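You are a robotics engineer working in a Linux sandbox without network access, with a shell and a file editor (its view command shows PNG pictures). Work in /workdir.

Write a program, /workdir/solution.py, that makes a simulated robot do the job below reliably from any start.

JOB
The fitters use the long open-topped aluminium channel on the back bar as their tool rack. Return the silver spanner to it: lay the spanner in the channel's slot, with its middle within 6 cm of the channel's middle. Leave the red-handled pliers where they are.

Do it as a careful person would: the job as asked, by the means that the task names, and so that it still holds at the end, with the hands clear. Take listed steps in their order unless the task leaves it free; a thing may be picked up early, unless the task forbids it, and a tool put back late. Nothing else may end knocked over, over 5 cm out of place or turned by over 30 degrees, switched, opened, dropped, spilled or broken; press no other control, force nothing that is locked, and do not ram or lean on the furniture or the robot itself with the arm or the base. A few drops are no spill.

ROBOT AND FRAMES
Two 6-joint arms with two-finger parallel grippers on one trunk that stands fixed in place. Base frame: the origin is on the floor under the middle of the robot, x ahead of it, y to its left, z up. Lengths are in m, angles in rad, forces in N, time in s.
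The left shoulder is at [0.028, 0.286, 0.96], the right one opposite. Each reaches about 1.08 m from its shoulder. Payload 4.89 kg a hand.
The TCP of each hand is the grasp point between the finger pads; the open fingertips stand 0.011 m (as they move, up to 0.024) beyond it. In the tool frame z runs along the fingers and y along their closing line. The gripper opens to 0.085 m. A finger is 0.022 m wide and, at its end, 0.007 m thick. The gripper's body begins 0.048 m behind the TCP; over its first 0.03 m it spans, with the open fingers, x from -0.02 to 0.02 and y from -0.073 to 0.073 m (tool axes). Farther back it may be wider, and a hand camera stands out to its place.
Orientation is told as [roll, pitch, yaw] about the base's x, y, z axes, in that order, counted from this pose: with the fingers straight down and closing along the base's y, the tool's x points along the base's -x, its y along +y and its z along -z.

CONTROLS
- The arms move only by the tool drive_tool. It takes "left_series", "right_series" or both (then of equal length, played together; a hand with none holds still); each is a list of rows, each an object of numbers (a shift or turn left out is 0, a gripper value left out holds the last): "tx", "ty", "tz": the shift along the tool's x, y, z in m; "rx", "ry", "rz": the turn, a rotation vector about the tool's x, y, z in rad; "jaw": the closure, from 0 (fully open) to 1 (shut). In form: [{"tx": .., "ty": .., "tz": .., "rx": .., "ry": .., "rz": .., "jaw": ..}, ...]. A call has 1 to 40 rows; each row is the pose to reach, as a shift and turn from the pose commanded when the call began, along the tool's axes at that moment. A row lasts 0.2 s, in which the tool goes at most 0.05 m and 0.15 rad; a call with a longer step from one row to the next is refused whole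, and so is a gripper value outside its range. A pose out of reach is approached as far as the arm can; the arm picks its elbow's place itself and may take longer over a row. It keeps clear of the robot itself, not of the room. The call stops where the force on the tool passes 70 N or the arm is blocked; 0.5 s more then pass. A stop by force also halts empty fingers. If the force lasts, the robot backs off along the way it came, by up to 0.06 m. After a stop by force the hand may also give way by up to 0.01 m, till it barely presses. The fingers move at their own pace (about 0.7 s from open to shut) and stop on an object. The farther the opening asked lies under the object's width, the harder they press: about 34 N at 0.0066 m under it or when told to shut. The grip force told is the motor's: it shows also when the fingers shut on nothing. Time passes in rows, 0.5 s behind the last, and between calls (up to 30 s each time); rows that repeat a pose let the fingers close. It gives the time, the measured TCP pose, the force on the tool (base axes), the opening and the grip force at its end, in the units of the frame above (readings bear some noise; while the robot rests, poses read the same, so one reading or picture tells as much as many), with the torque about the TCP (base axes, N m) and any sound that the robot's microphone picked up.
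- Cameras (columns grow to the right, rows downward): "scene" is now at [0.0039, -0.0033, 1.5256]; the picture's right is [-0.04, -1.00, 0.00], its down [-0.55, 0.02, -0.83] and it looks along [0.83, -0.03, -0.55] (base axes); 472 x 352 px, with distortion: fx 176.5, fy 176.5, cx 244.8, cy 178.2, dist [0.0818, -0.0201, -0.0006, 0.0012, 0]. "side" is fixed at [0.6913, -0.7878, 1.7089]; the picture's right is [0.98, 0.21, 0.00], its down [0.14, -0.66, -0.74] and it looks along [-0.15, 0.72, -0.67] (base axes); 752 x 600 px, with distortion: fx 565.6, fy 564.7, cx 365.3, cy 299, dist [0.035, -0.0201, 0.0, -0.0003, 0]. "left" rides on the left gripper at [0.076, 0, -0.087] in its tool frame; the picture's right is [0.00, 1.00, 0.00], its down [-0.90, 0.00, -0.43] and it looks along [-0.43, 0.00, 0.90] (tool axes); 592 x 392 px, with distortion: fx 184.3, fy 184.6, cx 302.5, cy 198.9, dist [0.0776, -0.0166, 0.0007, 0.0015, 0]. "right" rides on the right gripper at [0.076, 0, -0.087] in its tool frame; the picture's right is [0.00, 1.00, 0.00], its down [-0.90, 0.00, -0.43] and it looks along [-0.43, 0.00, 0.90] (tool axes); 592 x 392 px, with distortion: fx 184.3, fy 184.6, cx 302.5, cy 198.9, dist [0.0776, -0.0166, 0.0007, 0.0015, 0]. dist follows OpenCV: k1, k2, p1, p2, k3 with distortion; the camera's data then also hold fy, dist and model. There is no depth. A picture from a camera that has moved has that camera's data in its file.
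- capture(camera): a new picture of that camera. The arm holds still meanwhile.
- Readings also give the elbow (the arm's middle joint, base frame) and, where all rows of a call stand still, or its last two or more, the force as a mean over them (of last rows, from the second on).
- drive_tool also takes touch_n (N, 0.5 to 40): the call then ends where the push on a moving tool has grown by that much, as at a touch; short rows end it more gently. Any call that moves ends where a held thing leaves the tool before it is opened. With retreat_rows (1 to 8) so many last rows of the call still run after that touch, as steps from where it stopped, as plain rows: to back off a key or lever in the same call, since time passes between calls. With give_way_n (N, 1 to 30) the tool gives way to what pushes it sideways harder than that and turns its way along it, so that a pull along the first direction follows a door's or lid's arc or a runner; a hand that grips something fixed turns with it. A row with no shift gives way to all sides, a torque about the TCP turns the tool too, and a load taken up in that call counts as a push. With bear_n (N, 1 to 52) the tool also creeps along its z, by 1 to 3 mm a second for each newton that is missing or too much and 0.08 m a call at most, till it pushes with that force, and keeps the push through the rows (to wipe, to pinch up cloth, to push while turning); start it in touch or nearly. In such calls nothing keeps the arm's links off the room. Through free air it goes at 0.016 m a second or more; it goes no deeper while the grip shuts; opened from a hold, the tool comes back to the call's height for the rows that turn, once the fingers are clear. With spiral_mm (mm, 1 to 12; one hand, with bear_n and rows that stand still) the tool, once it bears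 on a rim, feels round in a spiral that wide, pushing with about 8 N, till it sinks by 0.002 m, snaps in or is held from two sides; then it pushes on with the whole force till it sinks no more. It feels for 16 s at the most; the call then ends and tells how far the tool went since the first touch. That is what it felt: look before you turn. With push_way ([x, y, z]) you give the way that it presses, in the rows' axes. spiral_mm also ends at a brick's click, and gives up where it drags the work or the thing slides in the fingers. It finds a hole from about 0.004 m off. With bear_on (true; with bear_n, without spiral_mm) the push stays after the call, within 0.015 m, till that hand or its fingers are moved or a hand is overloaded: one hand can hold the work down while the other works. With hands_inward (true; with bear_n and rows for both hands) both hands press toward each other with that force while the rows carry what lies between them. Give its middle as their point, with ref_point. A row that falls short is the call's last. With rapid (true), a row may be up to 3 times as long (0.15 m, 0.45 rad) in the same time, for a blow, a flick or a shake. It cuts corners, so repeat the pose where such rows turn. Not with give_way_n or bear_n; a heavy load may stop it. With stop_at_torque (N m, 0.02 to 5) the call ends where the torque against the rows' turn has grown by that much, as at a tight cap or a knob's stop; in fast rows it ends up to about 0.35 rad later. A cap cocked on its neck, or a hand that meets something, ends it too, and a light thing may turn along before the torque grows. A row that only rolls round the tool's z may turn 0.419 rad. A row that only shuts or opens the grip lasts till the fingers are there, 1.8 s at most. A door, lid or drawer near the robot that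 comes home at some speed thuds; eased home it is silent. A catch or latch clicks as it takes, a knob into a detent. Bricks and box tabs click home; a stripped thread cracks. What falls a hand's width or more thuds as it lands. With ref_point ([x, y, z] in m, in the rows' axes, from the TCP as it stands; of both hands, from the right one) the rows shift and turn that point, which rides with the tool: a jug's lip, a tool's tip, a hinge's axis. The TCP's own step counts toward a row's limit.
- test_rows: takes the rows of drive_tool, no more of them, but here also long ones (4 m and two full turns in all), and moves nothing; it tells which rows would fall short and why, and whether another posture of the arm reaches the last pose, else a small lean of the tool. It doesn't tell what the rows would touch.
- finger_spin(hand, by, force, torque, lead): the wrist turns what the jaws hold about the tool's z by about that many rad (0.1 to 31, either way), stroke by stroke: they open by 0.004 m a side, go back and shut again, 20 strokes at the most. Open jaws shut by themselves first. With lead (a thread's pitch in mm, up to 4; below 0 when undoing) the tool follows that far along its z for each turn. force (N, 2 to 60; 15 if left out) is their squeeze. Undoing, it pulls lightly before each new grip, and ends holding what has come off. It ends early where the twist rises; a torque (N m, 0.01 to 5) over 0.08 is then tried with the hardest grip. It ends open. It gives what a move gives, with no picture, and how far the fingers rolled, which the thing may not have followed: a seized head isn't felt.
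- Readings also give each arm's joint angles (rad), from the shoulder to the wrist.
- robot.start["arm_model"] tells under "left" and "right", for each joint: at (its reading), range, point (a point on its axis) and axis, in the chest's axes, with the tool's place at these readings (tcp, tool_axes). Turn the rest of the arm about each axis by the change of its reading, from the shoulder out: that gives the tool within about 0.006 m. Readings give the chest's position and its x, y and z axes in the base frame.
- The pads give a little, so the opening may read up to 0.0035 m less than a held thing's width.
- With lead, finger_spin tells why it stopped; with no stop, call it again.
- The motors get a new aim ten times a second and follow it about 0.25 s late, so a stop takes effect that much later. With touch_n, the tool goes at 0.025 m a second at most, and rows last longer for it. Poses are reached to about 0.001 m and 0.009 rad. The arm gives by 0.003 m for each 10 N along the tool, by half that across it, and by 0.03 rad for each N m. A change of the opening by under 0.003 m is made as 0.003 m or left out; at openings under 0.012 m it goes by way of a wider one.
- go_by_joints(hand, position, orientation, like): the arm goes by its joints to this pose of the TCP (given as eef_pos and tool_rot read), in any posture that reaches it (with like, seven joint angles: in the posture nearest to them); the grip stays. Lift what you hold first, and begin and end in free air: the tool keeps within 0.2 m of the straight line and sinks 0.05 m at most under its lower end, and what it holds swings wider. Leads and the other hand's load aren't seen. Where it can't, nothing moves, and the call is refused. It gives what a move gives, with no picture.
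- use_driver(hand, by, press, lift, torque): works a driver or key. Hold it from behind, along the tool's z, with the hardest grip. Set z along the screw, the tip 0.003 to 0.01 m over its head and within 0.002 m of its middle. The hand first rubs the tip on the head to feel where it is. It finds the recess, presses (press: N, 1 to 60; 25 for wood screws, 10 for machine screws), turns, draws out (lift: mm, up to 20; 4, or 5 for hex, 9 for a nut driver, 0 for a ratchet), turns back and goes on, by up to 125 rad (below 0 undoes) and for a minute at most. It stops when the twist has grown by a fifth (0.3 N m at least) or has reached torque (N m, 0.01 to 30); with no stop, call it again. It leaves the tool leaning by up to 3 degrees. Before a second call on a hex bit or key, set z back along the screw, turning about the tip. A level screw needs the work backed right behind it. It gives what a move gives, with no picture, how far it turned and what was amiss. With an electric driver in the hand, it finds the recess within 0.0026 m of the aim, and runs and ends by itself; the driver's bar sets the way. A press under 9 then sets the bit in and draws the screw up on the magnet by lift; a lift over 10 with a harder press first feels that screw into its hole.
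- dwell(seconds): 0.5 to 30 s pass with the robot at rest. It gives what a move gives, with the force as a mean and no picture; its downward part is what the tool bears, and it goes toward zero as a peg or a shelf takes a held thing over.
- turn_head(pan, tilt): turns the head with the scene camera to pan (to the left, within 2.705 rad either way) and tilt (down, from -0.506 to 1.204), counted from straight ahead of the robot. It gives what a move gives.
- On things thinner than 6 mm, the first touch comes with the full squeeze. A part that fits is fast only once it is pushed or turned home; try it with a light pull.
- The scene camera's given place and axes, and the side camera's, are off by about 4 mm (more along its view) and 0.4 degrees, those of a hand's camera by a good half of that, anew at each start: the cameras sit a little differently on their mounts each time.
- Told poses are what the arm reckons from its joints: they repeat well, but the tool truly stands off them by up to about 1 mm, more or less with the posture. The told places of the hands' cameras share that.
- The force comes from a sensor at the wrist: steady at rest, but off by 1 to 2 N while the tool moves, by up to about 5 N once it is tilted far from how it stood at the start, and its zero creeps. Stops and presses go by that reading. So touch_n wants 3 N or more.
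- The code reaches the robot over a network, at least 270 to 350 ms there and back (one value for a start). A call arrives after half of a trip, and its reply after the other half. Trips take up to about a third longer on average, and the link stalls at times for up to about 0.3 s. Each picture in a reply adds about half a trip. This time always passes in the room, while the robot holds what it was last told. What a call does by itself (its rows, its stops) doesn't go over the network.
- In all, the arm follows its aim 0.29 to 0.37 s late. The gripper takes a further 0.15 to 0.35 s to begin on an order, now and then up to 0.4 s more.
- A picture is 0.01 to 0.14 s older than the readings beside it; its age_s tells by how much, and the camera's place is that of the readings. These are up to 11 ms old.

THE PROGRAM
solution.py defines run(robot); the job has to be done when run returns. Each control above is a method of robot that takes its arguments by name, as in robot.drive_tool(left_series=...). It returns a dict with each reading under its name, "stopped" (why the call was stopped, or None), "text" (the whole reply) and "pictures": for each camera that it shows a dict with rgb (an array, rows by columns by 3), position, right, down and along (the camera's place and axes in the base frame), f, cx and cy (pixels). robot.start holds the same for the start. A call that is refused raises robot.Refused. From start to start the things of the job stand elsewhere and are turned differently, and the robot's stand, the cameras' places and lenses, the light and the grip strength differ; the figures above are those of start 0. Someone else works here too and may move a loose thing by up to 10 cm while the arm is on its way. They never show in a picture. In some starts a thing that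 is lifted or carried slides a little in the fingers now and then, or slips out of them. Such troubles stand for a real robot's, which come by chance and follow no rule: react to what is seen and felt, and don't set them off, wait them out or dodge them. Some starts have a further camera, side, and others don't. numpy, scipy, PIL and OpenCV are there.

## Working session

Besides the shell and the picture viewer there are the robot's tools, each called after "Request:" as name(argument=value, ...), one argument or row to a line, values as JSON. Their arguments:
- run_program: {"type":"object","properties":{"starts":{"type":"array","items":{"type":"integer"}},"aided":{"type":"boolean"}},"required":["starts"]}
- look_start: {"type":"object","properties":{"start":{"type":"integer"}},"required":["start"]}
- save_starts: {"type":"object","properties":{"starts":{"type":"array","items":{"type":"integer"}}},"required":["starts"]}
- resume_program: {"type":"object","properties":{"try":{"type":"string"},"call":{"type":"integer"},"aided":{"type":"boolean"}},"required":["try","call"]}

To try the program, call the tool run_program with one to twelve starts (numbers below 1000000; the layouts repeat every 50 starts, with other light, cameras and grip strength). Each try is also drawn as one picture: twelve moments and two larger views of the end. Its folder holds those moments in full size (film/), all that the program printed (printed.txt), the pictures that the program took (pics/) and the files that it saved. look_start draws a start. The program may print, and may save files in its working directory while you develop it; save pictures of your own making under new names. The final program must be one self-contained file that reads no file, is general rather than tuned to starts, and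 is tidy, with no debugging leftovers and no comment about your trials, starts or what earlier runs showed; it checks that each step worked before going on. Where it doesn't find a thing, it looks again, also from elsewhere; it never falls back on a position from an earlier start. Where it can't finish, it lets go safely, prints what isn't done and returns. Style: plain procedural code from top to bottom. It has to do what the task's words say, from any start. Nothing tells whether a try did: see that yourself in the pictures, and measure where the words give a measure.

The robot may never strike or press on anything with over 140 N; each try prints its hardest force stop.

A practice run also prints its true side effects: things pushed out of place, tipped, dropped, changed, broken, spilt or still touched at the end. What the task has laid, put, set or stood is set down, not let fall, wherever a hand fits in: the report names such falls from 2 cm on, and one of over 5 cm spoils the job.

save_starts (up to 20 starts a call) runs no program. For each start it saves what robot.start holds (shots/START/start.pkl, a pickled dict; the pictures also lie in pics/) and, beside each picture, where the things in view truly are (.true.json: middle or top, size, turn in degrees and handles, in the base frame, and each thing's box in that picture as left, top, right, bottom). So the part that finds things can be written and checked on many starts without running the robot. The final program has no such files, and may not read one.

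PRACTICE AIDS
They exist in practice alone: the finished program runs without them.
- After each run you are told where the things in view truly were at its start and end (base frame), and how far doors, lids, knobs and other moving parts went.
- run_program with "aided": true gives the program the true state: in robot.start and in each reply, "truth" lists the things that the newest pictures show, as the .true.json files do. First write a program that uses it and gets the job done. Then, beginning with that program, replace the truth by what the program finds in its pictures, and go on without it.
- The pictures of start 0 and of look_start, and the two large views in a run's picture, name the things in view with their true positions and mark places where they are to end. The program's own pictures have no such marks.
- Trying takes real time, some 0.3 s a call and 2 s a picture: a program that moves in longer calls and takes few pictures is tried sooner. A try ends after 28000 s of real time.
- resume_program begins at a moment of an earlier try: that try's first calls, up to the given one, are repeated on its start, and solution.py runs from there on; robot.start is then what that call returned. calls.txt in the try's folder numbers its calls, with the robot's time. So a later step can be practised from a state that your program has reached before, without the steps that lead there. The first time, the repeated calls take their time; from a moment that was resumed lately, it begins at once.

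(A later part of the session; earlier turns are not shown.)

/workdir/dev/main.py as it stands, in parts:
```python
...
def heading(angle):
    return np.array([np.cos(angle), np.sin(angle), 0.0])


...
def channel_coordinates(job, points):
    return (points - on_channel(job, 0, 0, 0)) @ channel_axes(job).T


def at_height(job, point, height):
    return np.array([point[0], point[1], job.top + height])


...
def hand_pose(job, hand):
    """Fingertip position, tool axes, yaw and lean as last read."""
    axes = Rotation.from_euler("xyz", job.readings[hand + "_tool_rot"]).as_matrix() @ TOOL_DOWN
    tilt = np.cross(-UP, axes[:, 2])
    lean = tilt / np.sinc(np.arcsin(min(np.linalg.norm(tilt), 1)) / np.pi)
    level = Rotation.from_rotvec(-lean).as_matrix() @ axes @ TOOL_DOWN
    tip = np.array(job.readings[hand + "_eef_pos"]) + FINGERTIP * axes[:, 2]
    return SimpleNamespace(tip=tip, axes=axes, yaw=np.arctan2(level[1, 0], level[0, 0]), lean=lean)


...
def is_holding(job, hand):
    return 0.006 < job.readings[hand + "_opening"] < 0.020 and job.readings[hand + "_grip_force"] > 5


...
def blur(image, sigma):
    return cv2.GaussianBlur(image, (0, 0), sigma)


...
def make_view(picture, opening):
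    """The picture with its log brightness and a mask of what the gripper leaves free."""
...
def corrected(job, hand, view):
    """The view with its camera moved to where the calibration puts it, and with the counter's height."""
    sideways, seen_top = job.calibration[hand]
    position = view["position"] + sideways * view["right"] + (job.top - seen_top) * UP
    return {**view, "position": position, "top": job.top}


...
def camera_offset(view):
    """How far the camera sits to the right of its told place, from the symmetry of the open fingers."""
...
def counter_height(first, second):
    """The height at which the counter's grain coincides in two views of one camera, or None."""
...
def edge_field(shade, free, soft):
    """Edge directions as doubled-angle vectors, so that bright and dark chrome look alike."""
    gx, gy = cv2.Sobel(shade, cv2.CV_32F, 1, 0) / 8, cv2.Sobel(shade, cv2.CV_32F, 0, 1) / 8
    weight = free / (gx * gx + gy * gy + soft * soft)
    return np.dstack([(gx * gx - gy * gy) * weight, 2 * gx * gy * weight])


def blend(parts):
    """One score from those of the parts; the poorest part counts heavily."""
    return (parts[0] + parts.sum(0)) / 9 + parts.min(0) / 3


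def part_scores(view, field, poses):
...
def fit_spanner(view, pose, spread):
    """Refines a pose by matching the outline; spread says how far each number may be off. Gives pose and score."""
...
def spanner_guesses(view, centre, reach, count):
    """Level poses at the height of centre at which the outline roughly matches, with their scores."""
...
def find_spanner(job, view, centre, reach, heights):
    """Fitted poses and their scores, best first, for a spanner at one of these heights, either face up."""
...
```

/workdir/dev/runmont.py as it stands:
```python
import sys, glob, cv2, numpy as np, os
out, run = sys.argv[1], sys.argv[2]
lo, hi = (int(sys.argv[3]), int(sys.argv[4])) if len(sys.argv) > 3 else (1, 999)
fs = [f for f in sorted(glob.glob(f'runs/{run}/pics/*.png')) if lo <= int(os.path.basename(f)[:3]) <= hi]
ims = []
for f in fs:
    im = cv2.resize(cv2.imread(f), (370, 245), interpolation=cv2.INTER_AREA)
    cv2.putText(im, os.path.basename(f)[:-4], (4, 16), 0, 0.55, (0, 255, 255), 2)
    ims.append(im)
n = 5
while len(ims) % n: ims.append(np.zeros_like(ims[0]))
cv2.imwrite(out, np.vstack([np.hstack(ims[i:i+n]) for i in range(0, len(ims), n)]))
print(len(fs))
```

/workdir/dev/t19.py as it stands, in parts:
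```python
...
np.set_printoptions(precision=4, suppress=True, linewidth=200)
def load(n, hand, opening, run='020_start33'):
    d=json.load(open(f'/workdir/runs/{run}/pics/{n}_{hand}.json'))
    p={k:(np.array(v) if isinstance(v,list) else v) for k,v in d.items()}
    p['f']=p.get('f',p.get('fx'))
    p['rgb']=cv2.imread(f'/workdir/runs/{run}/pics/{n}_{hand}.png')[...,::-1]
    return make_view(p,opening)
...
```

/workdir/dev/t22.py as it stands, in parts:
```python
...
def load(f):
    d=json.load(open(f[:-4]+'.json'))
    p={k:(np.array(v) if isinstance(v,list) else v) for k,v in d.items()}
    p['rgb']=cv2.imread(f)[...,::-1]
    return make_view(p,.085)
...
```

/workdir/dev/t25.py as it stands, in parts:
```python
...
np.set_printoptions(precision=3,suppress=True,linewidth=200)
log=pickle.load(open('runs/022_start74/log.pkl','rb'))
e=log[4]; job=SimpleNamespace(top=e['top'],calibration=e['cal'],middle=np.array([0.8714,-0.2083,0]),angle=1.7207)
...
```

Request:
run_program(
  starts=[1003,1011,1017,1024,1033,1039,44,45,46,47,48,49],
  aided=false,
)

```text
start 1003: the program ran to its end; ended at 94 s after 42 calls; force stops 0; side effects: none; picture: runs/024_start1003/film.png
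truly, at the start (base frame, m): spanner middle [0.539, 0.131, 1.034], turned 114.0 degrees; aluminium channel middle [0.675, -0.11, 1.042], turned 8.0 degrees; pliers middle [0.518, -0.299, 1.038], turned 90.0 degrees; face mask middle [0.692, 0.413, 1.031], its own corners [[0.611, 0.352, 1.031], [0.783, 0.376, 1.031], [0.774, 0.47, 1.031], [0.602, 0.445, 1.032]], 100% lying open
truly, at the end (base frame, m): spanner middle [0.675, -0.111, 1.037], turned 99.0 degrees; aluminium channel middle [0.675, -0.11, 1.042], turned 8.0 degrees; pliers middle [0.518, -0.299, 1.038], turned 90.0 degrees; face mask middle [0.692, 0.413, 1.031], its own corners [[0.611, 0.352, 1.031], [0.783, 0.376, 1.031], [0.774, 0.47, 1.031], [0.602, 0.445, 1.032]], 100% lying open
Done: the spanner lies in the slot, 0.2 cm from the channel's middle.

start 1011: the program ran to its end; ended at 83 s after 36 calls; force stops 0; side effects: none; picture: runs/024_start1011/film.png
truly, at the start (base frame, m): spanner middle [0.472, 0.283, 1.034], turned -129.0 degrees; aluminium channel middle [0.675, -0.06, 1.042], turned 8.0 degrees; pliers middle [0.518, -0.249, 1.038], turned 90.0 degrees
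truly, at the end (base frame, m): spanner middle [0.675, -0.056, 1.037], turned -81.0 degrees; aluminium channel middle [0.675, -0.06, 1.042], turned 8.0 degrees; pliers middle [0.518, -0.249, 1.038], turned 90.0 degrees; face mask middle [0.692, 0.463, 1.031], its own corners [[0.611, 0.402, 1.031], [0.783, 0.426, 1.031], [0.774, 0.52, 1.031], [0.602, 0.495, 1.032]], 100% lying open
Done: the spanner lies in the slot, 0.6 cm from the channel's middle.

start 1017: the program ran to its end; ended at 89 s after 40 calls; force stops 0; side effects: none; picture: runs/024_start1017/film.png
truly, at the start (base frame, m): spanner middle [0.485, 0.128, 1.034], turned -96.0 degrees; aluminium channel middle [0.675, -0.11, 1.042], turned 8.0 degrees; pliers middle [0.518, -0.299, 1.038], turned 90.0 degrees
truly, at the end (base frame, m): spanner middle [0.675, -0.106, 1.037], turned -82.0 degrees; aluminium channel middle [0.675, -0.11, 1.042], turned 8.0 degrees; pliers middle [0.518, -0.299, 1.038], turned 90.0 degrees; face mask middle [0.692, 0.413, 1.031], its own corners [[0.611, 0.352, 1.031], [0.783, 0.376, 1.031], [0.774, 0.47, 1.031], [0.602, 0.445, 1.032]], 100% lying open
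Done: the spanner lies in the slot, 0.5 cm from the channel's middle.

start 1024: the program ran to its end; ended at 126 s after 53 calls; force stops 0; side effects: none; picture: runs/024_start1024/film.png
truly, at the start (base frame, m): spanner middle [0.687, 0.191, 1.034], turned 17.0 degrees; aluminium channel middle [0.875, -0.21, 1.042], turned 8.0 degrees; pliers middle [0.718, -0.399, 1.038], turned 90.0 degrees
truly, at the end (base frame, m): spanner middle [0.878, -0.209, 1.037], turned 99.0 degrees; aluminium channel middle [0.875, -0.21, 1.042], turned 8.0 degrees; pliers middle [0.718, -0.399, 1.038], turned 90.0 degrees
Done: the spanner lies in the slot, 1.0 cm from the channel's middle.

start 1033: the program ran to its end; ended at 85 s after 37 calls; force stops 0; side effects: none; picture: runs/024_start1033/film.png
truly, at the start (base frame, m): spanner middle [0.464, 0.33, 1.034], turned -19.0 degrees; aluminium channel middle [0.675, -0.06, 1.042], turned 8.0 degrees; pliers middle [0.518, -0.249, 1.038], turned 90.0 degrees
truly, at the end (base frame, m): spanner middle [0.675, -0.054, 1.037], turned -81.0 degrees; aluminium channel middle [0.675, -0.06, 1.042], turned 8.0 degrees; pliers middle [0.518, -0.249, 1.038], turned 90.0 degrees; face mask middle [0.692, 0.463, 1.031], its own corners [[0.611, 0.402, 1.031], [0.783, 0.426, 1.031], [0.774, 0.52, 1.031], [0.602, 0.495, 1.032]], 100% lying open
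Done: the spanner lies in the slot, 0.6 cm from the channel's middle.

start 1039: the program ran to its end; ended at 159 s after 50 calls; force stops 0; side effects: none; picture: runs/024_start1039/film.png
truly, at the start (base frame, m): spanner middle [0.546, 0.028, 1.034], turned 24.0 degrees; aluminium channel middle [0.725, -0.11, 1.042], turned 8.0 degrees; pliers middle [0.568, -0.299, 1.038], turned 90.0 degrees
truly, at the end (base frame, m): spanner middle [0.546, 0.028, 1.034], turned 24.0 degrees; aluminium channel middle [0.725, -0.11, 1.042], turned 8.0 degrees; pliers middle [0.568, -0.299, 1.038], turned 90.0 degrees; drawing sheet middle [0.9, -0.45, 1.03], its own corners [[0.98, -0.603, 1.03], [1.018, -0.325, 1.031], [0.82, -0.297, 1.031], [0.782, -0.575, 1.03]], 100% lying open; site plug middle [0.795, -0.776, 1.061], turned 10.0 degrees
Not done: the spanner was not found.

start 44: the program ran to its end; ended at 94 s after 44 calls; force stops 0; side effects: none; picture: runs/024_start44/film.png
truly, at the start (base frame, m): spanner middle [0.461, -0.002, 1.034], turned -68.0 degrees; aluminium channel middle [0.675, -0.06, 1.042], turned 8.0 degrees; pliers middle [0.518, -0.249, 1.038], turned 90.0 degrees; face mask middle [0.692, 0.463, 1.031], its own corners [[0.611, 0.402, 1.031], [0.783, 0.426, 1.031], [0.774, 0.52, 1.031], [0.602, 0.495, 1.032]], 100% lying open
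truly, at the end (base frame, m): spanner middle [0.674, -0.054, 1.037], turned -81.0 degrees; aluminium channel middle [0.675, -0.06, 1.042], turned 8.0 degrees; pliers middle [0.518, -0.249, 1.038], turned 90.0 degrees; face mask middle [0.692, 0.463, 1.031], its own corners [[0.611, 0.402, 1.031], [0.783, 0.426, 1.031], [0.774, 0.52, 1.031], [0.602, 0.495, 1.032]], 100% lying open
Done: the spanner lies in the slot, 0.2 cm from the channel's middle.

start 45: the program ran to its end; ended at 91 s after 40 calls; force stops 0; side effects: none; picture: runs/024_start45/film.png
truly, at the start (base frame, m): spanner middle [0.478, 0.028, 1.034], turned 105.0 degrees; aluminium channel middle [0.675, -0.11, 1.042], turned 8.0 degrees; pliers middle [0.518, -0.299, 1.038], turned 90.0 degrees
truly, at the end (base frame, m): spanner middle [0.673, -0.106, 1.037], turned 99.0 degrees; aluminium channel middle [0.675, -0.11, 1.042], turned 8.0 degrees; pliers middle [0.518, -0.299, 1.038], turned 90.0 degrees; face mask middle [0.692, 0.413, 1.031], its own corners [[0.611, 0.352, 1.031], [0.783, 0.376, 1.031], [0.774, 0.47, 1.031], [0.602, 0.445, 1.032]], 100% lying open
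Done: the spanner lies in the slot, 0.2 cm from the channel's middle.

start 46: the program ran to its end; ended at 83 s after 38 calls; force stops 0; side effects: none; picture: runs/024_start46/film.png
truly, at the start (base frame, m): spanner middle [0.514, 0.002, 1.034], turned -103.0 degrees; aluminium channel middle [0.675, -0.16, 1.042], turned 8.0 degrees; pliers middle [0.518, -0.349, 1.038], turned 90.0 degrees
truly, at the end (base frame, m): spanner middle [0.673, -0.157, 1.037], turned -81.0 degrees; aluminium channel middle [0.674, -0.16, 1.042], turned 8.0 degrees; pliers middle [0.518, -0.349, 1.038], turned 90.0 degrees; face mask middle [0.692, 0.363, 1.031], its own corners [[0.611, 0.302, 1.031], [0.783, 0.326, 1.031], [0.774, 0.42, 1.031], [0.602, 0.395, 1.032]], 100% lying open
Done: the spanner lies in the slot, 0.1 cm from the channel's middle.

start 47: the program ran to its end; ended at 93 s after 42 calls; force stops 0; side effects: none; picture: runs/024_start47/film.png
truly, at the start (base frame, m): spanner middle [0.477, 0.149, 1.034], turned -168.0 degrees; aluminium channel middle [0.675, -0.11, 1.042], turned 8.0 degrees; pliers middle [0.518, -0.299, 1.038], turned 90.0 degrees; face mask middle [0.692, 0.413, 1.031], its own corners [[0.611, 0.352, 1.031], [0.783, 0.376, 1.031], [0.774, 0.47, 1.031], [0.602, 0.445, 1.032]], 100% lying open
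truly, at the end (base frame, m): spanner middle [0.675, -0.105, 1.037], turned 99.0 degrees; aluminium channel middle [0.675, -0.11, 1.042], turned 8.0 degrees; pliers middle [0.518, -0.299, 1.038], turned 90.0 degrees; face mask middle [0.692, 0.413, 1.031], its own corners [[0.611, 0.352, 1.031], [0.783, 0.376, 1.031], [0.774, 0.47, 1.031], [0.602, 0.445, 1.032]], 100% lying open
Done: the spanner lies in the slot, 0.1 cm from the channel's middle.

start 48: the program ran to its end; ended at 112 s after 51 calls; force stops 0; side effects: none; picture: runs/024_start48/film.png
truly, at the start (base frame, m): spanner middle [0.559, 0.238, 1.034], turned 85.0 degrees; aluminium channel middle [0.675, -0.11, 1.042], turned 8.0 degrees; pliers middle [0.518, -0.299, 1.038], turned 90.0 degrees
truly, at the end (base frame, m): spanner middle [0.676, -0.11, 1.037], turned 99.0 degrees; aluminium channel middle [0.675, -0.11, 1.042], turned 8.0 degrees; pliers middle [0.518, -0.299, 1.038], turned 90.0 degrees; face mask middle [0.692, 0.413, 1.031], its own corners [[0.611, 0.352, 1.031], [0.783, 0.376, 1.031], [0.774, 0.47, 1.031], [0.602, 0.445, 1.032]], 100% lying open
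The spanner slipped out of the fingers; looking for it again.
Done: the spanner lies in the slot, 0.2 cm from the channel's middle.

start 49: the program ran to its end; ended at 111 s after 53 calls; force stops 0; side effects: none; picture: runs/024_start49/film.png
truly, at the start (base frame, m): spanner middle [0.52, 0.062, 1.034], turned -92.0 degrees; aluminium channel middle [0.725, -0.11, 1.042], turned 8.0 degrees; pliers middle [0.568, -0.299, 1.038], turned 90.0 degrees
truly, at the end (base frame, m): spanner middle [0.725, -0.11, 1.037], turned -82.0 degrees; aluminium channel middle [0.725, -0.11, 1.042], turned 8.0 degrees; pliers middle [0.568, -0.299, 1.038], turned 90.0 degrees; face mask middle [0.742, 0.413, 1.031], its own corners [[0.661, 0.352, 1.031], [0.833, 0.376, 1.031], [0.824, 0.47, 1.031], [0.652, 0.445, 1.032]], 100% lying open
The spanner slipped out of the fingers; looking for it again.
Done: the spanner lies in the slot, 0.1 cm from the channel's middle.
```

```bash
cd /workdir; python3 dev/runmont.py view/m1039.png 024_start1039; paste - - - - - < runs/024_start1039/calls.txt; for f in runs/024_start1039/pics/0[0-9][0-9]_{left,right}.json; do python3 -c "
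import json,sys;d=json.load(open('$f'));print('$f'[-14:],d['position'],d['along'])"; done | sort
```

```text
22
1 2.1 s drive_tool	2 3.9 s drive_tool	3 4.2 s capture	4 4.7 s capture	5 6.7 s drive_tool
6 8.5 s drive_tool	7 8.8 s capture	8 9.4 s capture	9 30.5 s drive_tool	10 32.6 s drive_tool
11 33.0 s capture	12 39.8 s drive_tool	13 44.0 s drive_tool	14 44.3 s capture	15 50.0 s drive_tool
16 55.3 s drive_tool	17 55.6 s capture	18 62.7 s drive_tool	19 63.0 s capture	20 67.6 s drive_tool
21 67.9 s capture	22 74.4 s drive_tool	23 74.7 s capture	24 81.1 s drive_tool	25 85.4 s drive_tool
26 85.9 s capture	27 92.3 s drive_tool	28 95.8 s drive_tool	29 96.2 s capture	30 100.5 s drive_tool
31 100.8 s capture	32 104.2 s drive_tool	33 104.5 s capture	34 110.8 s drive_tool	35 111.1 s capture
36 115.4 s drive_tool	37 115.8 s capture	38 122.2 s drive_tool	39 122.6 s capture	40 129.0 s drive_tool
41 129.3 s capture	42 137.2 s drive_tool	43 137.5 s capture	44 141.2 s drive_tool	45 141.6 s capture
46 148.0 s drive_tool	47 148.4 s capture	48 152.8 s drive_tool	49 153.1 s capture	50 158.5 s drive_tool
/000_left.json [0.2868, 0.137, 1.3592] [0.4292, -0.0014, -0.9032]
/003_left.json [0.4264, 0.2998, 1.3453] [0.5742, -0.0005, -0.8187]
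/008_left.json [0.4267, 0.1603, 1.346] [0.576, -0.004, -0.8175]
/017_left.json [0.7179, 0.1095, 1.2249] [-0.0656, 0.4236, -0.9035]
/035_left.json [0.6417, 0.319, 1.2241] [0.0581, -0.4268, -0.9025]
000_right.json [0.3618, -0.1842, 1.3416] [0.4289, -0.0022, -0.9034]
004_right.json [0.427, -0.3011, 1.3459] [0.5743, -0.0002, -0.8186]
009_right.json [0.4281, -0.1601, 1.3451] [0.5746, -0.0002, -0.8185]
013_right.json [0.4768, -0.007, 1.2251] [0.3938, 0.1808, -0.9013]
022_right.json [0.487, -0.0001, 1.2282] [0.3897, 0.1739, -0.9044]
025_right.json [0.6963, -0.0378, 1.2254] [0.0605, -0.4282, -0.9017]
027_right.json [0.6683, 0.1394, 1.2251] [0.0606, -0.4286, -0.9015]
031_right.json [0.4786, -0.0043, 1.226] [0.3928, 0.1751, -0.9028]
039_right.json [0.7228, -0.2179, 1.2255] [0.0627, -0.4279, -0.9016]
042_right.json [0.7471, -0.3952, 1.2268] [0.0633, -0.4278, -0.9017]
044_right.json [0.7652, -0.3595, 1.226] [0.1614, -0.402, -0.9013]
047_right.json [0.5204, -0.0649, 1.2271] [0.0548, -0.4246, -0.9037]
049_right.json [0.4912, 0.1134, 1.2248] [0.0583, -0.4285, -0.9016]
052_right.json [0.4782, -0.0036, 1.2264] [0.3973, 0.1654, -0.9027]
055_right.json [0.4648, 0.2914, 1.2259] [0.0608, -0.4239, -0.9037]
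058_right.json [0.4753, 0.0197, 1.2258] [0.351, 0.2427, -0.9044]
060_right.json [0.4791, -0.0052, 1.2255] [0.391, 0.1844, -0.9017]
063_right.json [0.5413, -0.2433, 1.2276] [0.0662, -0.4307, -0.9]
065_right.json [0.5707, -0.4206, 1.226] [0.0577, -0.432, -0.9001]
```

View /workdir/view/m1039.png

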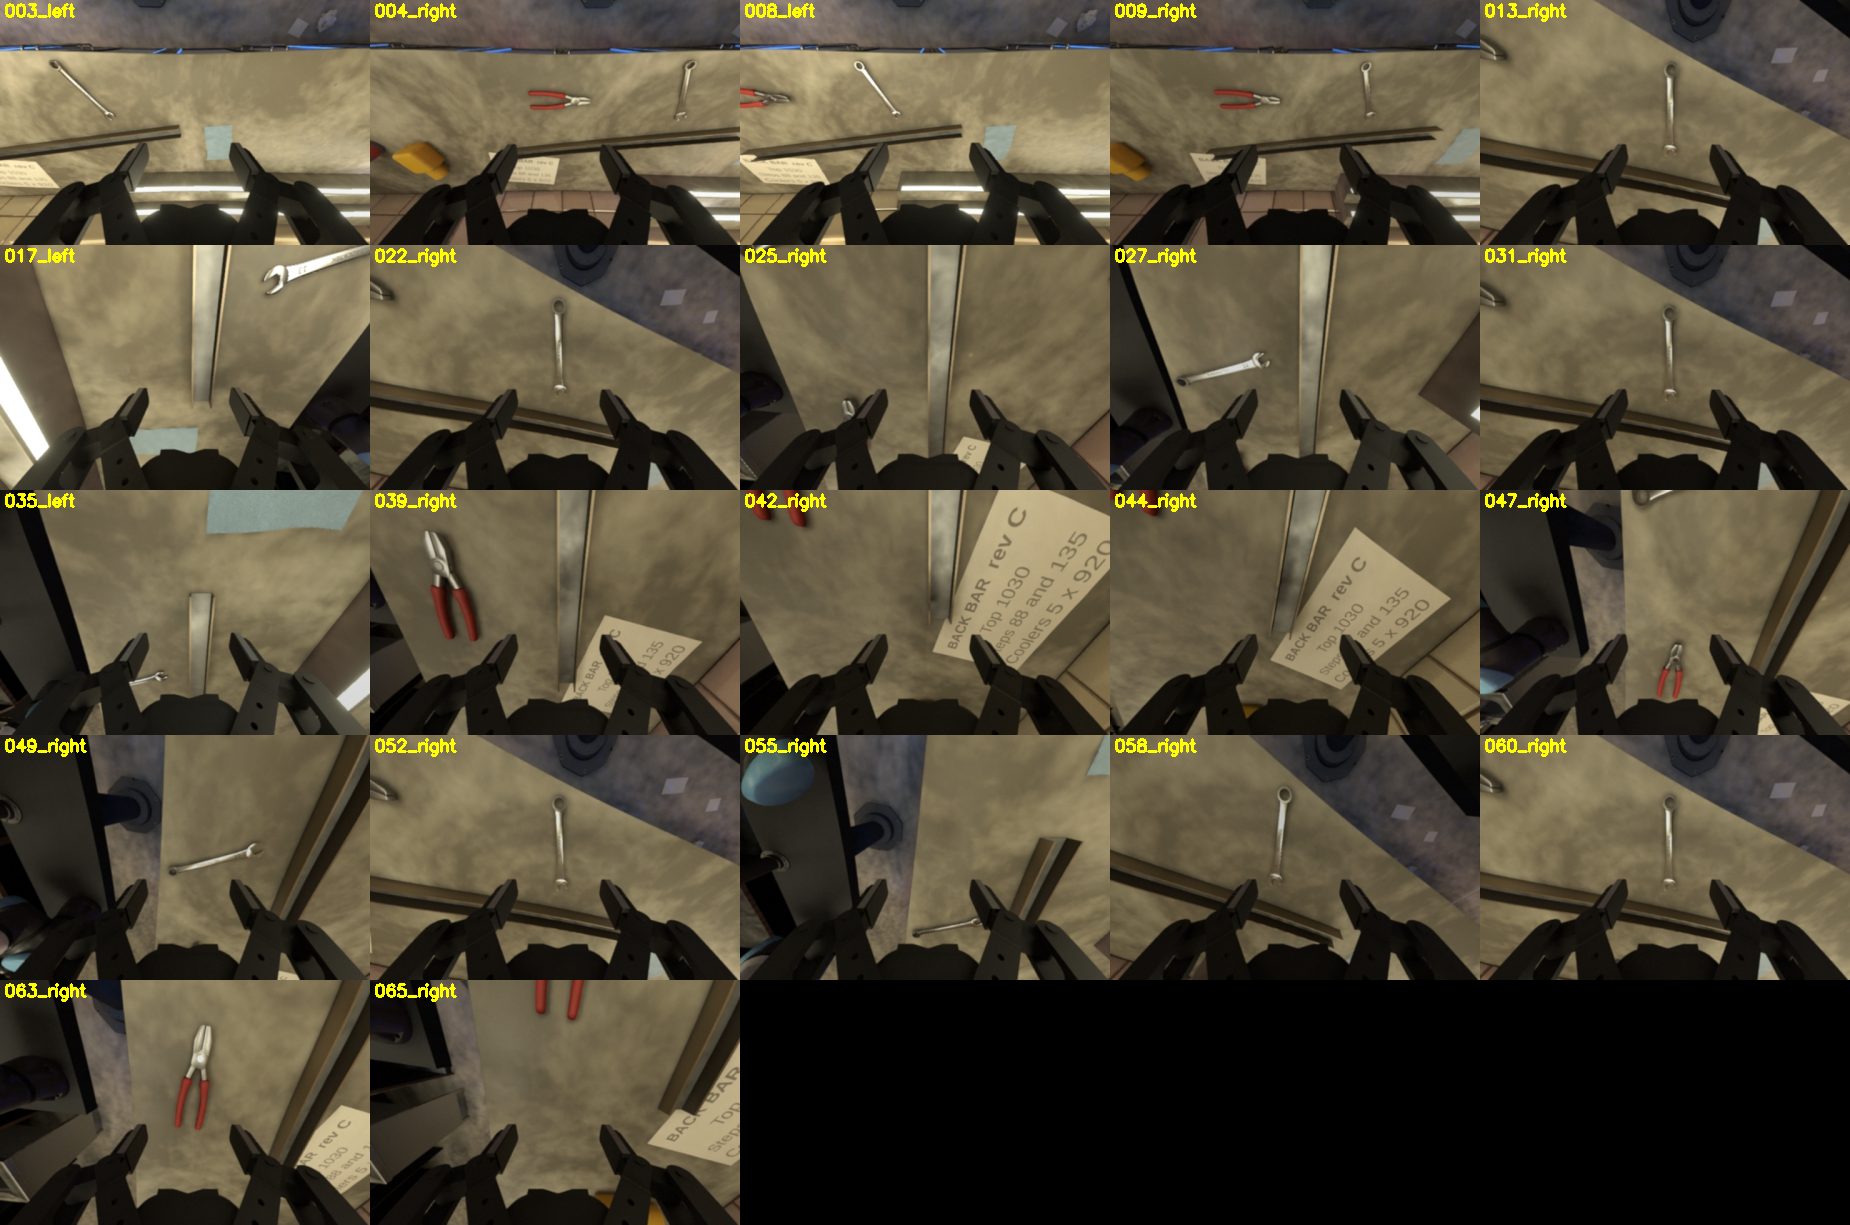

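```bash
cd /workdir; cat > dev/t26.py <<'EOF'
import sys, json, importlib, numpy as np, cv2
sys.path.insert(0,'/workdir/dev')
from types import SimpleNamespace
np.set_printoptions(precision=4, suppress=True, linewidth=200)
def setup(M,run):
    def load(n, hand, opening=.085):
        d=json.load(open(f'/workdir/runs/{run}/pics/{n}_{hand}.json'))
        p={k:(np.array(v) if isinstance(v,list) else v) for k,v in d.items()}
        p['rgb']=cv2.imread(f'/workdir/runs/{run}/pics/{n}_{hand}.png')[...,::-1]
        return M.make_view(p,opening)
    V={'left':[load('003','left'),load('008','left')],'right':[load('004','right'),load('009','right')]}
    tops={h:M.counter_height(*V[h]) for h in V}
    job=SimpleNamespace(top=np.mean(list(tops.values())),middle=np.array([.725,-.11,0]),angle=np.radians(98))
    job.calibration={h:(np.mean([M.camera_offset(v) for v in V[h]]),tops[h]) for h in V}
    return job,lambda n,h,o=.085:M.corrected(job,h,load(n,h,o))
if __name__=='__main__':
  for name in ('main_v3','main'):
    M=importlib.import_module(name); job,L=setup(M,'024_start1039'); print(name,job.calibration)
    for n in ('013','022','027','031','049','052','058','060'):
        v=L(n,'right'); p,s=M.find_spanner(job,v,np.array([.546,.028,0]),0.15,[0.004,0.016,0.028])[0]
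        parts=M.part_scores(v,M.blur(M.edge_field(v['shade'],v['free'],0.05),0.6),p[None])[:,0]
        print(' ',n,p,round(s,3),parts.round(2),round(float(M.blend(parts)),3))
EOF
python3 dev/t26.py; python3 - <<'EOF'
import cv2,numpy as np
ims=[cv2.resize(cv2.imread(f'/workdir/runs/024_start1039/pics/{n}_right.png')[70:270,240:370],None,fx=3.5,fy=3.5,interpolation=cv2.INTER_CUBIC) for n in ('013','031','052','060')]
cv2.imwrite('/workdir/view/z.png',np.hstack(ims))
EOF
```

```text
main_v3 {'left': (np.float64(0.00016277807921867137), np.float64(1.026640363746358)), 'right': (np.float64(0.0007596310363537587), np.float64(1.0312739024574349))}
  013 [ 0.5462  0.0278  1.0306  0.419  -0.0418  0.    ] 0.313 [0.57 0.49 0.1  0.41 0.37] 0.313
  022 [0.5464 0.028  1.0352 0.4252 0.0364 0.    ] 0.313 [0.62 0.55 0.08 0.41 0.32] 0.313
  027 [0.5457 0.0262 1.0323 0.4114 0.0179 0.    ] 0.619 [0.86 0.74 0.48 0.65 0.53] 0.619
  031 [0.5463 0.0277 1.0331 0.4205 0.0153 0.    ] 0.324 [0.55 0.52 0.11 0.41 0.43] 0.324
  049 [0.5471 0.027  1.0323 0.4047 0.0514 0.    ] 0.517 [0.74 0.61 0.4  0.45 0.51] 0.517
  052 [ 0.5462  0.0277  1.0312  0.4219 -0.0321  0.    ] 0.314 [0.57 0.47 0.11 0.39 0.39] 0.314
  058 [ 0.5466  0.0274  1.0294  0.4328 -0.0651  0.    ] 0.381 [0.64 0.48 0.1  0.56 0.7 ] 0.381
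  060 [0.5461 0.0276 1.032  0.4204 0.0148 0.    ] 0.306 [0.56 0.45 0.09 0.42 0.41] 0.306
main {'left': (np.float64(0.00016277807921867137), np.float64(1.026640363746358)), 'right': (np.float64(0.0007596310363537587), np.float64(1.0312739024574349))}
  013 [ 0.5462  0.028   1.033   0.4222 -0.0002  0.    ] 0.308 [0.56 0.49 0.09 0.41 0.39] 0.308
  022 [0.5464 0.028  1.0352 0.4252 0.0364 0.    ] 0.313 [0.62 0.55 0.08 0.41 0.32] 0.313
  027 [0.5465 0.0272 1.0342 0.4155 0.0039 0.    ] 0.623 [0.86 0.74 0.49 0.66 0.53] 0.623
  031 [0.5463 0.0277 1.0331 0.4205 0.0153 0.    ] 0.324 [0.55 0.52 0.11 0.41 0.43] 0.324
  049 [0.547  0.0273 1.033  0.4004 0.0588 0.    ] 0.517 [0.74 0.61 0.4  0.45 0.5 ] 0.517
  052 [0.5465 0.0278 1.0332 0.421  0.0091 0.    ] 0.316 [0.57 0.49 0.1  0.4  0.41] 0.316
  058 [ 0.5468  0.028   1.033   0.4248 -0.0066  0.    ] 0.36 [0.6  0.48 0.08 0.53 0.69] 0.36
  060 [0.5461 0.0277 1.0331 0.4221 0.0279 0.    ] 0.306 [0.55 0.46 0.08 0.42 0.42] 0.306
```

View /workdir/view/z.png

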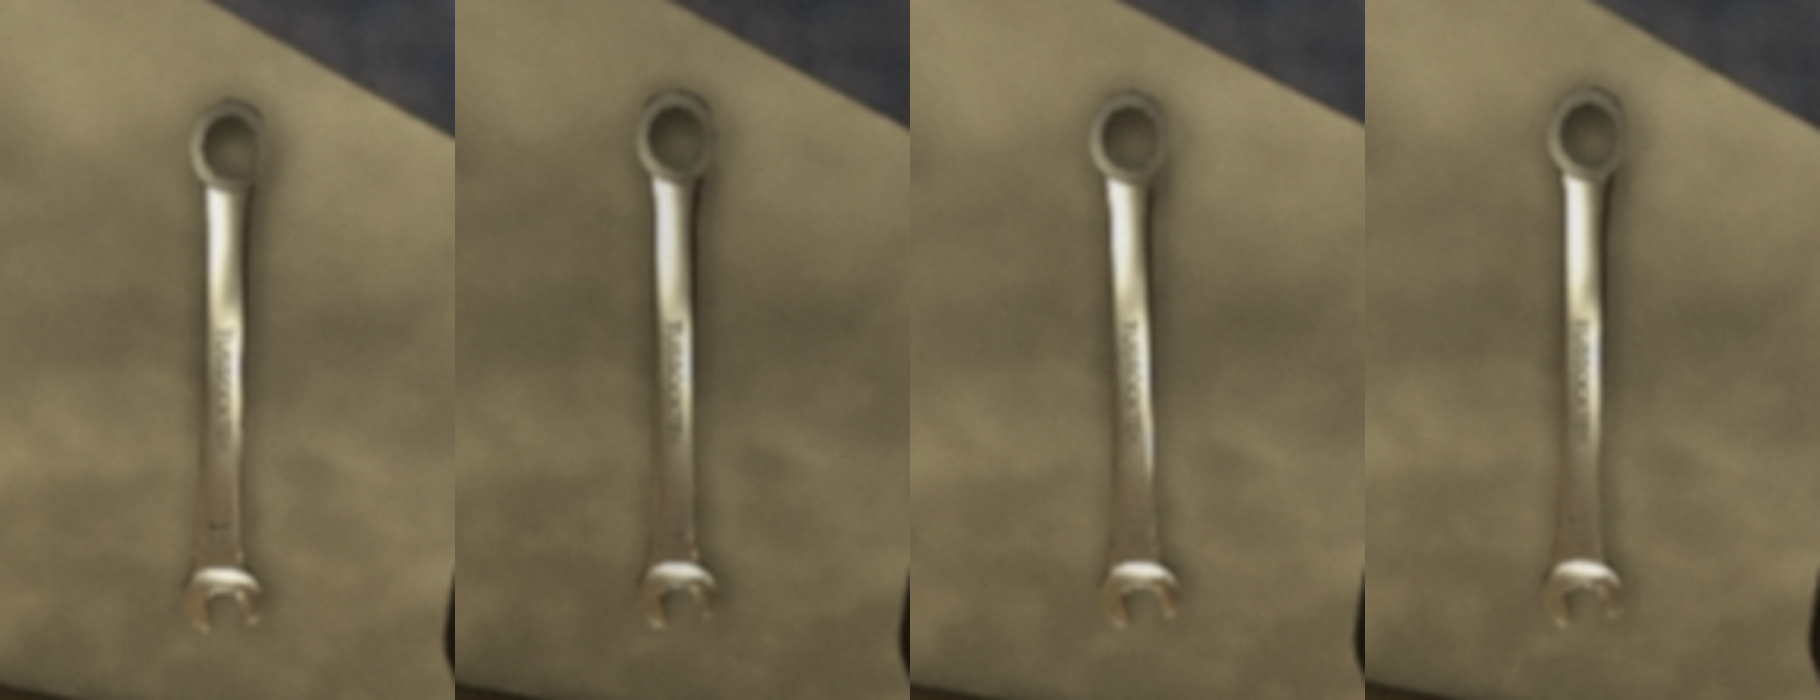

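```bash
cd /workdir; cat > dev/t27.py <<'EOF'
import sys,glob,pickle; sys.path.insert(0,'/workdir/dev')
import main as M
from main import *
from t26 import setup
from multiprocessing import Pool
cv2.setNumThreads(1)
SOFT=(0.05,0.035,0.025,0.017)
_ef=M.edge_field
def fit(view,pose,spread,soft):
    M.edge_field=lambda s,f,_:_ef(s,f,soft)
    try: return M.fit_spanner(view,pose,spread)
    finally: M.edge_field=_ef
SP=[0.006,0.006,0.004,0.05,0.03,0]
def items(d):
    if d=='x1039':
        job,L=setup(M,'024_start1039')
        for n,h in [(n,'right') for n in ('013','022','031','052','060','025','039','042','044','047','063','065')]+[('035','left')]:
            yield d+'.'+n,'look',job,L(n,h),np.array([.546,.028,1.034,np.radians(24),0,0])
        return
    if d=='x33':
        job,L=setup(M,'020_start33'); job.middle=np.array([.675,-.06,0])
        for n,k,o in (('024','look',.085),('036','look',.085),('027','appr',.029),('030','down',.029)):
            yield d+'.'+n,k,job,L(n,'left',o),np.array([.5065,.254,1.032,5.81,0,0])
        return
    log=pickle.load(open(d+'/log.pkl','rb'))
    for i,e in enumerate(log):
        s=e['truth'].get('spanner'); h=e['hand']; st=e['state']; ch=log[-1]['truth'].get('aluminium channel')
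        if e['tag']!='close' or not s or not ch or s['tilt']>20: continue
        o=st[h+'_opening']; z=st[h+'_eef_pos'][2]-0.0235-1.03
        kind='look' if o>0.06 else 'held' if o<0.017 else 'appr' if z>0.015 else 'down'
        job=SimpleNamespace(top=e['top'],calibration=e['cal'],middle=np.array(ch['centre'])*[1,1,0],angle=np.radians(98))
        v=corrected(job,h,make_view(e['pic'],o))
        if kind=='held': v['free']=np.ones_like(v['free'])
        yield d[5:]+'.%d'%i,kind,job,v,np.r_[s['centre'],np.radians(s['yaw']),0,0]
def one(d):
    out=[]; rng=np.random.default_rng(1)
    for name,kind,job,v,t in items(d):
        a=v['along']; under=v['position']+0.076*np.r_[a[:2]/np.linalg.norm(a[:2]),0]; under[2]=t[2]
        r=dict(name=name,kind=kind,t=t,dist=np.linalg.norm(under[:2]-t[:2]),jawnear=heading(t[3])@a<0,across=channel_coordinates(job,t[:3])[1])
        if r['dist']<0.04:
            r['true']=[max((fit(v,t+[0,0,0,0,0,roll],SP,s) for roll in (0,np.pi)),key=lambda f:f[1]) for s in SOFT]
        if kind=='look' and (r['dist']>0.15 or rng.random()<0.5):
            G=[g for hh in (0.004,0.016,0.028) for g in spanner_guesses(v,at_height(job,under,hh),0.15,5)]
            G=[g for g,s in sorted(G,key=lambda g:-g[1]) if abs((g[:3]-t[:3])@heading(t[3]+np.pi/2))>0.03 or np.linalg.norm(g[:2]-t[:2])>0.19][:3]
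            G=[g for g in G]
            r['false']=[max((fit(v,g,[0.004,0.004,0.004,0.04,0.06,0],s) for g in G),key=lambda f:f[1],default=(t,0)) for s in SOFT]
        if kind in('appr','down') and r['dist']>0.04:
            g=np.r_[under,np.arctan2(-a[1],-a[0]),0,0]
            r['false']=[max((fit(v,g+[0,0,0,y,0,0],SP,s) for y in (0,np.pi)),key=lambda f:f[1]) for s in SOFT]
        out.append(r)
    return out
if __name__=='__main__':
    ds=['x1039','x33']+sorted(glob.glob('runs/01[5-8]_start*')+glob.glob('runs/02[1-3]_start*'))
    with Pool(2) as p: R=sum(p.map(one,ds,1),[])
    pickle.dump(R,open('dev/soft.pkl','wb')); print(len(R))
EOF
time python3 dev/t27.py
```

```text
668
real	6m32.421s
user	12m36.993s
sys	0m4.051s
```

```bash
cd /workdir; cat > dev/t28.py <<'EOF'
import pickle,numpy as np
np.set_printoptions(precision=2,suppress=True,linewidth=200)
R=pickle.load(open('dev/soft.pkl','rb')); SOFT=(0.05,0.035,0.025,0.017)
for kind in ('look','appr','down','held'):
    print('==',kind)
    for k,s in enumerate(SOFT):
        T=[r for r in R if r['kind']==kind and 'true' in r]; F=[r for r in R if r['kind']==kind and 'false' in r]
        sc=np.array([r['true'][k][1] for r in T]); fs=np.array([r['false'][k][1] for r in F] or [0])
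        lat=np.array([(r['true'][k][0][:2]-r['t'][:2])@[-np.sin(r['t'][3]),np.cos(r['t'][3])] for r in T])*1000
        dz=np.array([r['true'][k][0][2]-r['t'][2] for r in T])*1000
        print(s,len(T),'true',np.percentile(sc,[0,1,3,10,50]),len(F),'false',np.percentile(fs,[50,90,97,100]),'lat',np.percentile(abs(lat),[50,95,100]),'dz',np.percentile(abs(dz),[50,95,100]))
    for r in sorted(T,key=lambda r:r['true'][0][1])[:12]: print('   T',r['name'],r['jawnear'],round(r['across'],3),np.array([f[1] for f in r['true']]))
    for r in sorted(F,key=lambda r:-r['false'][2][1])[:7]: print('   F',r['name'],r['false'][2][0][:4],r['t'][:4],np.array([f[1] for f in r['false']]))
EOF
python3 dev/t28.py
```

```text
== look
0.05 187 true [0.3  0.31 0.39 0.46 0.56] 68 false [0.22 0.28 0.33 0.37] lat [0.72 1.74 2.87] dz [1.13 3.86 7.31]
0.035 187 true [0.35 0.35 0.43 0.51 0.6 ] 68 false [0.24 0.31 0.35 0.4 ] lat [0.75 2.03 3.04] dz [1.24 3.75 7.35]
0.025 187 true [0.38 0.38 0.46 0.55 0.63] 68 false [0.25 0.34 0.37 0.42] lat [0.71 2.02 3.27] dz [1.41 4.12 7.77]
0.017 187 true [0.41 0.43 0.49 0.58 0.66] 68 false [0.27 0.37 0.39 0.45] lat [0.72 2.11 3.63] dz [1.53 4.25 7.35]
   T x1039.060 False 0.158 [0.3  0.35 0.38 0.43]
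   T x1039.022 False 0.158 [0.31 0.35 0.38 0.41]
   T x1039.013 False 0.158 [0.31 0.35 0.38 0.41]
   T x1039.052 False 0.158 [0.31 0.36 0.4  0.44]
   T x1039.031 False 0.158 [0.32 0.36 0.39 0.43]
   T 023_start132.4 False 0.158 [0.37 0.42 0.46 0.49]
   T 023_start182.7 False 0.11 [0.4  0.44 0.48 0.51]
   T 023_start132.7 False 0.138 [0.4  0.45 0.49 0.52]
   T 021_start33.7 False 0.118 [0.41 0.44 0.49 0.52]
   T x33.024 False 0.123 [0.41 0.44 0.46 0.49]
   T x33.036 False 0.123 [0.41 0.44 0.47 0.49]
   T 021_start33.10 False 0.115 [0.41 0.46 0.49 0.51]
   F 022_start74.12 [0.58 0.15 1.03 4.15] [0.7  0.24 1.03 0.35] [0.37 0.4  0.42 0.45]
   F 023_start182.7 [0.82 0.08 1.05 4.6 ] [0.72 0.09 1.03 0.65] [0.32 0.36 0.38 0.43]
   F 023_start124.28 [0.61 0.23 1.04 4.76] [0.75 0.12 1.03 0.99] [0.32 0.34 0.37 0.39]
   F 017_start102.7 [0.64 0.01 1.05 4.85] [ 0.56 -0.12  1.03 -1.59] [0.34 0.35 0.36 0.36]
   F 023_start124.9 [0.57 0.12 1.04 1.32] [0.77 0.18 1.03 0.28] [0.28 0.32 0.35 0.38]
   F 022_start73.10 [0.68 0.23 1.05 4.89] [ 0.52  0.17  1.03 -2.41] [0.33 0.34 0.35 0.36]
   F 022_start74.4 [0.59 0.09 1.04 4.41] [0.69 0.19 1.03 0.3 ] [0.27 0.31 0.35 0.38]
== appr
0.05 103 true [0.38 0.39 0.43 0.48 0.56] 18 false [0.07 0.16 0.27 0.3 ] lat [0.64 1.58 2.3 ] dz [0.98 3.5  5.13]
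0.035 103 true [0.42 0.43 0.48 0.52 0.6 ] 18 false [0.09 0.18 0.29 0.33] lat [0.63 1.51 2.69] dz [1.01 3.24 5.18]
0.025 103 true [0.47 0.47 0.52 0.55 0.64] 18 false [0.09 0.2  0.31 0.35] lat [0.63 1.55 2.96] dz [1.01 3.65 7.75]
0.017 103 true [0.5  0.5  0.55 0.58 0.66] 18 false [0.11 0.22 0.33 0.37] lat [0.62 1.5  3.04] dz [1.21 4.65 9.99]
   T 023_start182.8 False 0.11 [0.38 0.42 0.47 0.5 ]
   T x33.027 False 0.123 [0.39 0.43 0.47 0.5 ]
   T 023_start132.8 False 0.138 [0.41 0.46 0.49 0.52]
   T 021_start33.11 False 0.115 [0.43 0.48 0.52 0.56]
   T 021_start33.8 False 0.118 [0.44 0.48 0.52 0.55]
   T 015_start9.12 True 0.183 [0.45 0.51 0.55 0.59]
   T 015_start9.9 True 0.183 [0.46 0.52 0.56 0.59]
   T 018_start103.8 True 0.184 [0.46 0.52 0.56 0.58]
   T 017_start103.9 True 0.099 [0.47 0.52 0.55 0.59]
   T 022_start89.5 False 0.159 [0.47 0.52 0.56 0.59]
   T 015_start9.5 True 0.14 [0.48 0.5  0.54 0.56]
   T 023_start126.8 False 0.195 [0.48 0.52 0.54 0.56]
   F 022_start74.6 [ 0.6   0.08  1.04 -1.75] [0.69 0.19 1.03 0.3 ] [0.3  0.33 0.35 0.37]
   F 022_start74.7 [ 0.6   0.08  1.04 -1.72] [0.69 0.19 1.03 0.3 ] [0.23 0.25 0.27 0.29]
   F 015_start12.5 [0.54 0.17 1.03 1.9 ] [0.52 0.22 1.03 1.92] [0.12 0.15 0.17 0.19]
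   F 023_start124.8 [0.7  0.17 1.04 0.31] [0.77 0.18 1.03 0.28] [0.12 0.13 0.14 0.17]
   F 022_start82.6 [ 0.64  0.16  1.04 -2.4 ] [0.72 0.07 1.03 0.96] [0.1  0.12 0.14 0.13]
   F 022_start74.10 [0.67 0.21 1.04 0.23] [0.7  0.24 1.03 0.35] [0.12 0.14 0.13 0.15]
   F 017_start102.5 [ 0.56 -0.08  1.03 -1.65] [ 0.56 -0.12  1.03 -1.59] [0.06 0.06 0.13 0.16]
== down
0.05 102 true [0.38 0.39 0.41 0.48 0.52] 1 false [0.1 0.1 0.1 0.1] lat [0.63 1.58 2.45] dz [1.29 3.57 4.09]
0.035 102 true [0.42 0.43 0.46 0.51 0.57] 1 false [0.16 0.16 0.16 0.16] lat [0.61 1.58 2.53] dz [1.45 3.64 4.53]
0.025 102 true [0.45 0.46 0.49 0.54 0.6 ] 1 false [0.07 0.07 0.07 0.07] lat [0.65 1.64 2.54] dz [1.32 3.78 4.21]
0.017 102 true [0.48 0.49 0.52 0.56 0.63] 1 false [0.09 0.09 0.09 0.09] lat [0.67 1.54 2.65] dz [1.4  3.75 5.34]
   T x33.030 False 0.123 [0.38 0.42 0.45 0.48]
   T 015_start9.10 True 0.183 [0.39 0.43 0.46 0.5 ]
   T 023_start182.9 False 0.11 [0.4  0.45 0.49 0.52]
   T 023_start132.9 False 0.138 [0.41 0.46 0.5  0.52]
   T 015_start9.13 True 0.183 [0.42 0.46 0.5  0.52]
   T 021_start33.12 False 0.115 [0.42 0.46 0.48 0.49]
   T 018_start106.6 True 0.198 [0.44 0.48 0.52 0.56]
   T 023_start174.12 True 0.158 [0.45 0.48 0.51 0.53]
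   T 021_start33.9 False 0.118 [0.46 0.52 0.55 0.58]
   T 018_start103.9 True 0.184 [0.47 0.5  0.52 0.57]
   T 023_start126.9 False 0.195 [0.48 0.5  0.54 0.56]
   T 023_start126.16 False 0.17 [0.48 0.51 0.53 0.55]
   F 018_start53.6 [0.55 0.14 1.03 1.93] [0.5  0.21 1.03 2.01] [0.1  0.16 0.07 0.09]
== held
0.05 212 true [0.4  0.42 0.42 0.44 0.5 ] 0 false [0. 0. 0. 0.] lat [0.62 1.81 2.31] dz [2.46 4.93 7.84]
0.035 212 true [0.44 0.45 0.46 0.48 0.55] 0 false [0. 0. 0. 0.] lat [0.61 1.87 2.37] dz [2.43 4.83 7.87]
0.025 212 true [0.47 0.48 0.49 0.51 0.57] 0 false [0. 0. 0. 0.] lat [0.63 1.88 2.37] dz [2.51 4.86 7.8 ]
0.017 212 true [0.5  0.51 0.51 0.53 0.6 ] 0 false [0. 0. 0. 0.] lat [0.64 1.8  2.62] dz [2.67 4.95 7.39]
   T 016_start107.23 True 0.099 [0.4  0.45 0.49 0.52]
   T 017_start64.7 True 0.1 [0.42 0.47 0.5  0.53]
   T 017_start102.10 True 0.099 [0.42 0.46 0.52 0.55]
   T 022_start75.12 True 0.098 [0.42 0.46 0.53 0.55]
   T 023_start128.10 True 0.102 [0.42 0.47 0.52 0.54]
   T 016_start107.10 True 0.104 [0.42 0.47 0.5  0.52]
   T 015_start13.7 True 0.103 [0.42 0.44 0.47 0.51]
   T 017_start69.8 True 0.001 [0.42 0.46 0.49 0.51]
   T 016_start107.15 True 0.097 [0.42 0.47 0.5  0.53]
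   T 022_start75.7 True 0.102 [0.42 0.49 0.53 0.56]
   T 021_start33.13 False 0.097 [0.42 0.45 0.49 0.52]
   T 016_start157.16 True -0.005 [0.43 0.46 0.5  0.52]
```

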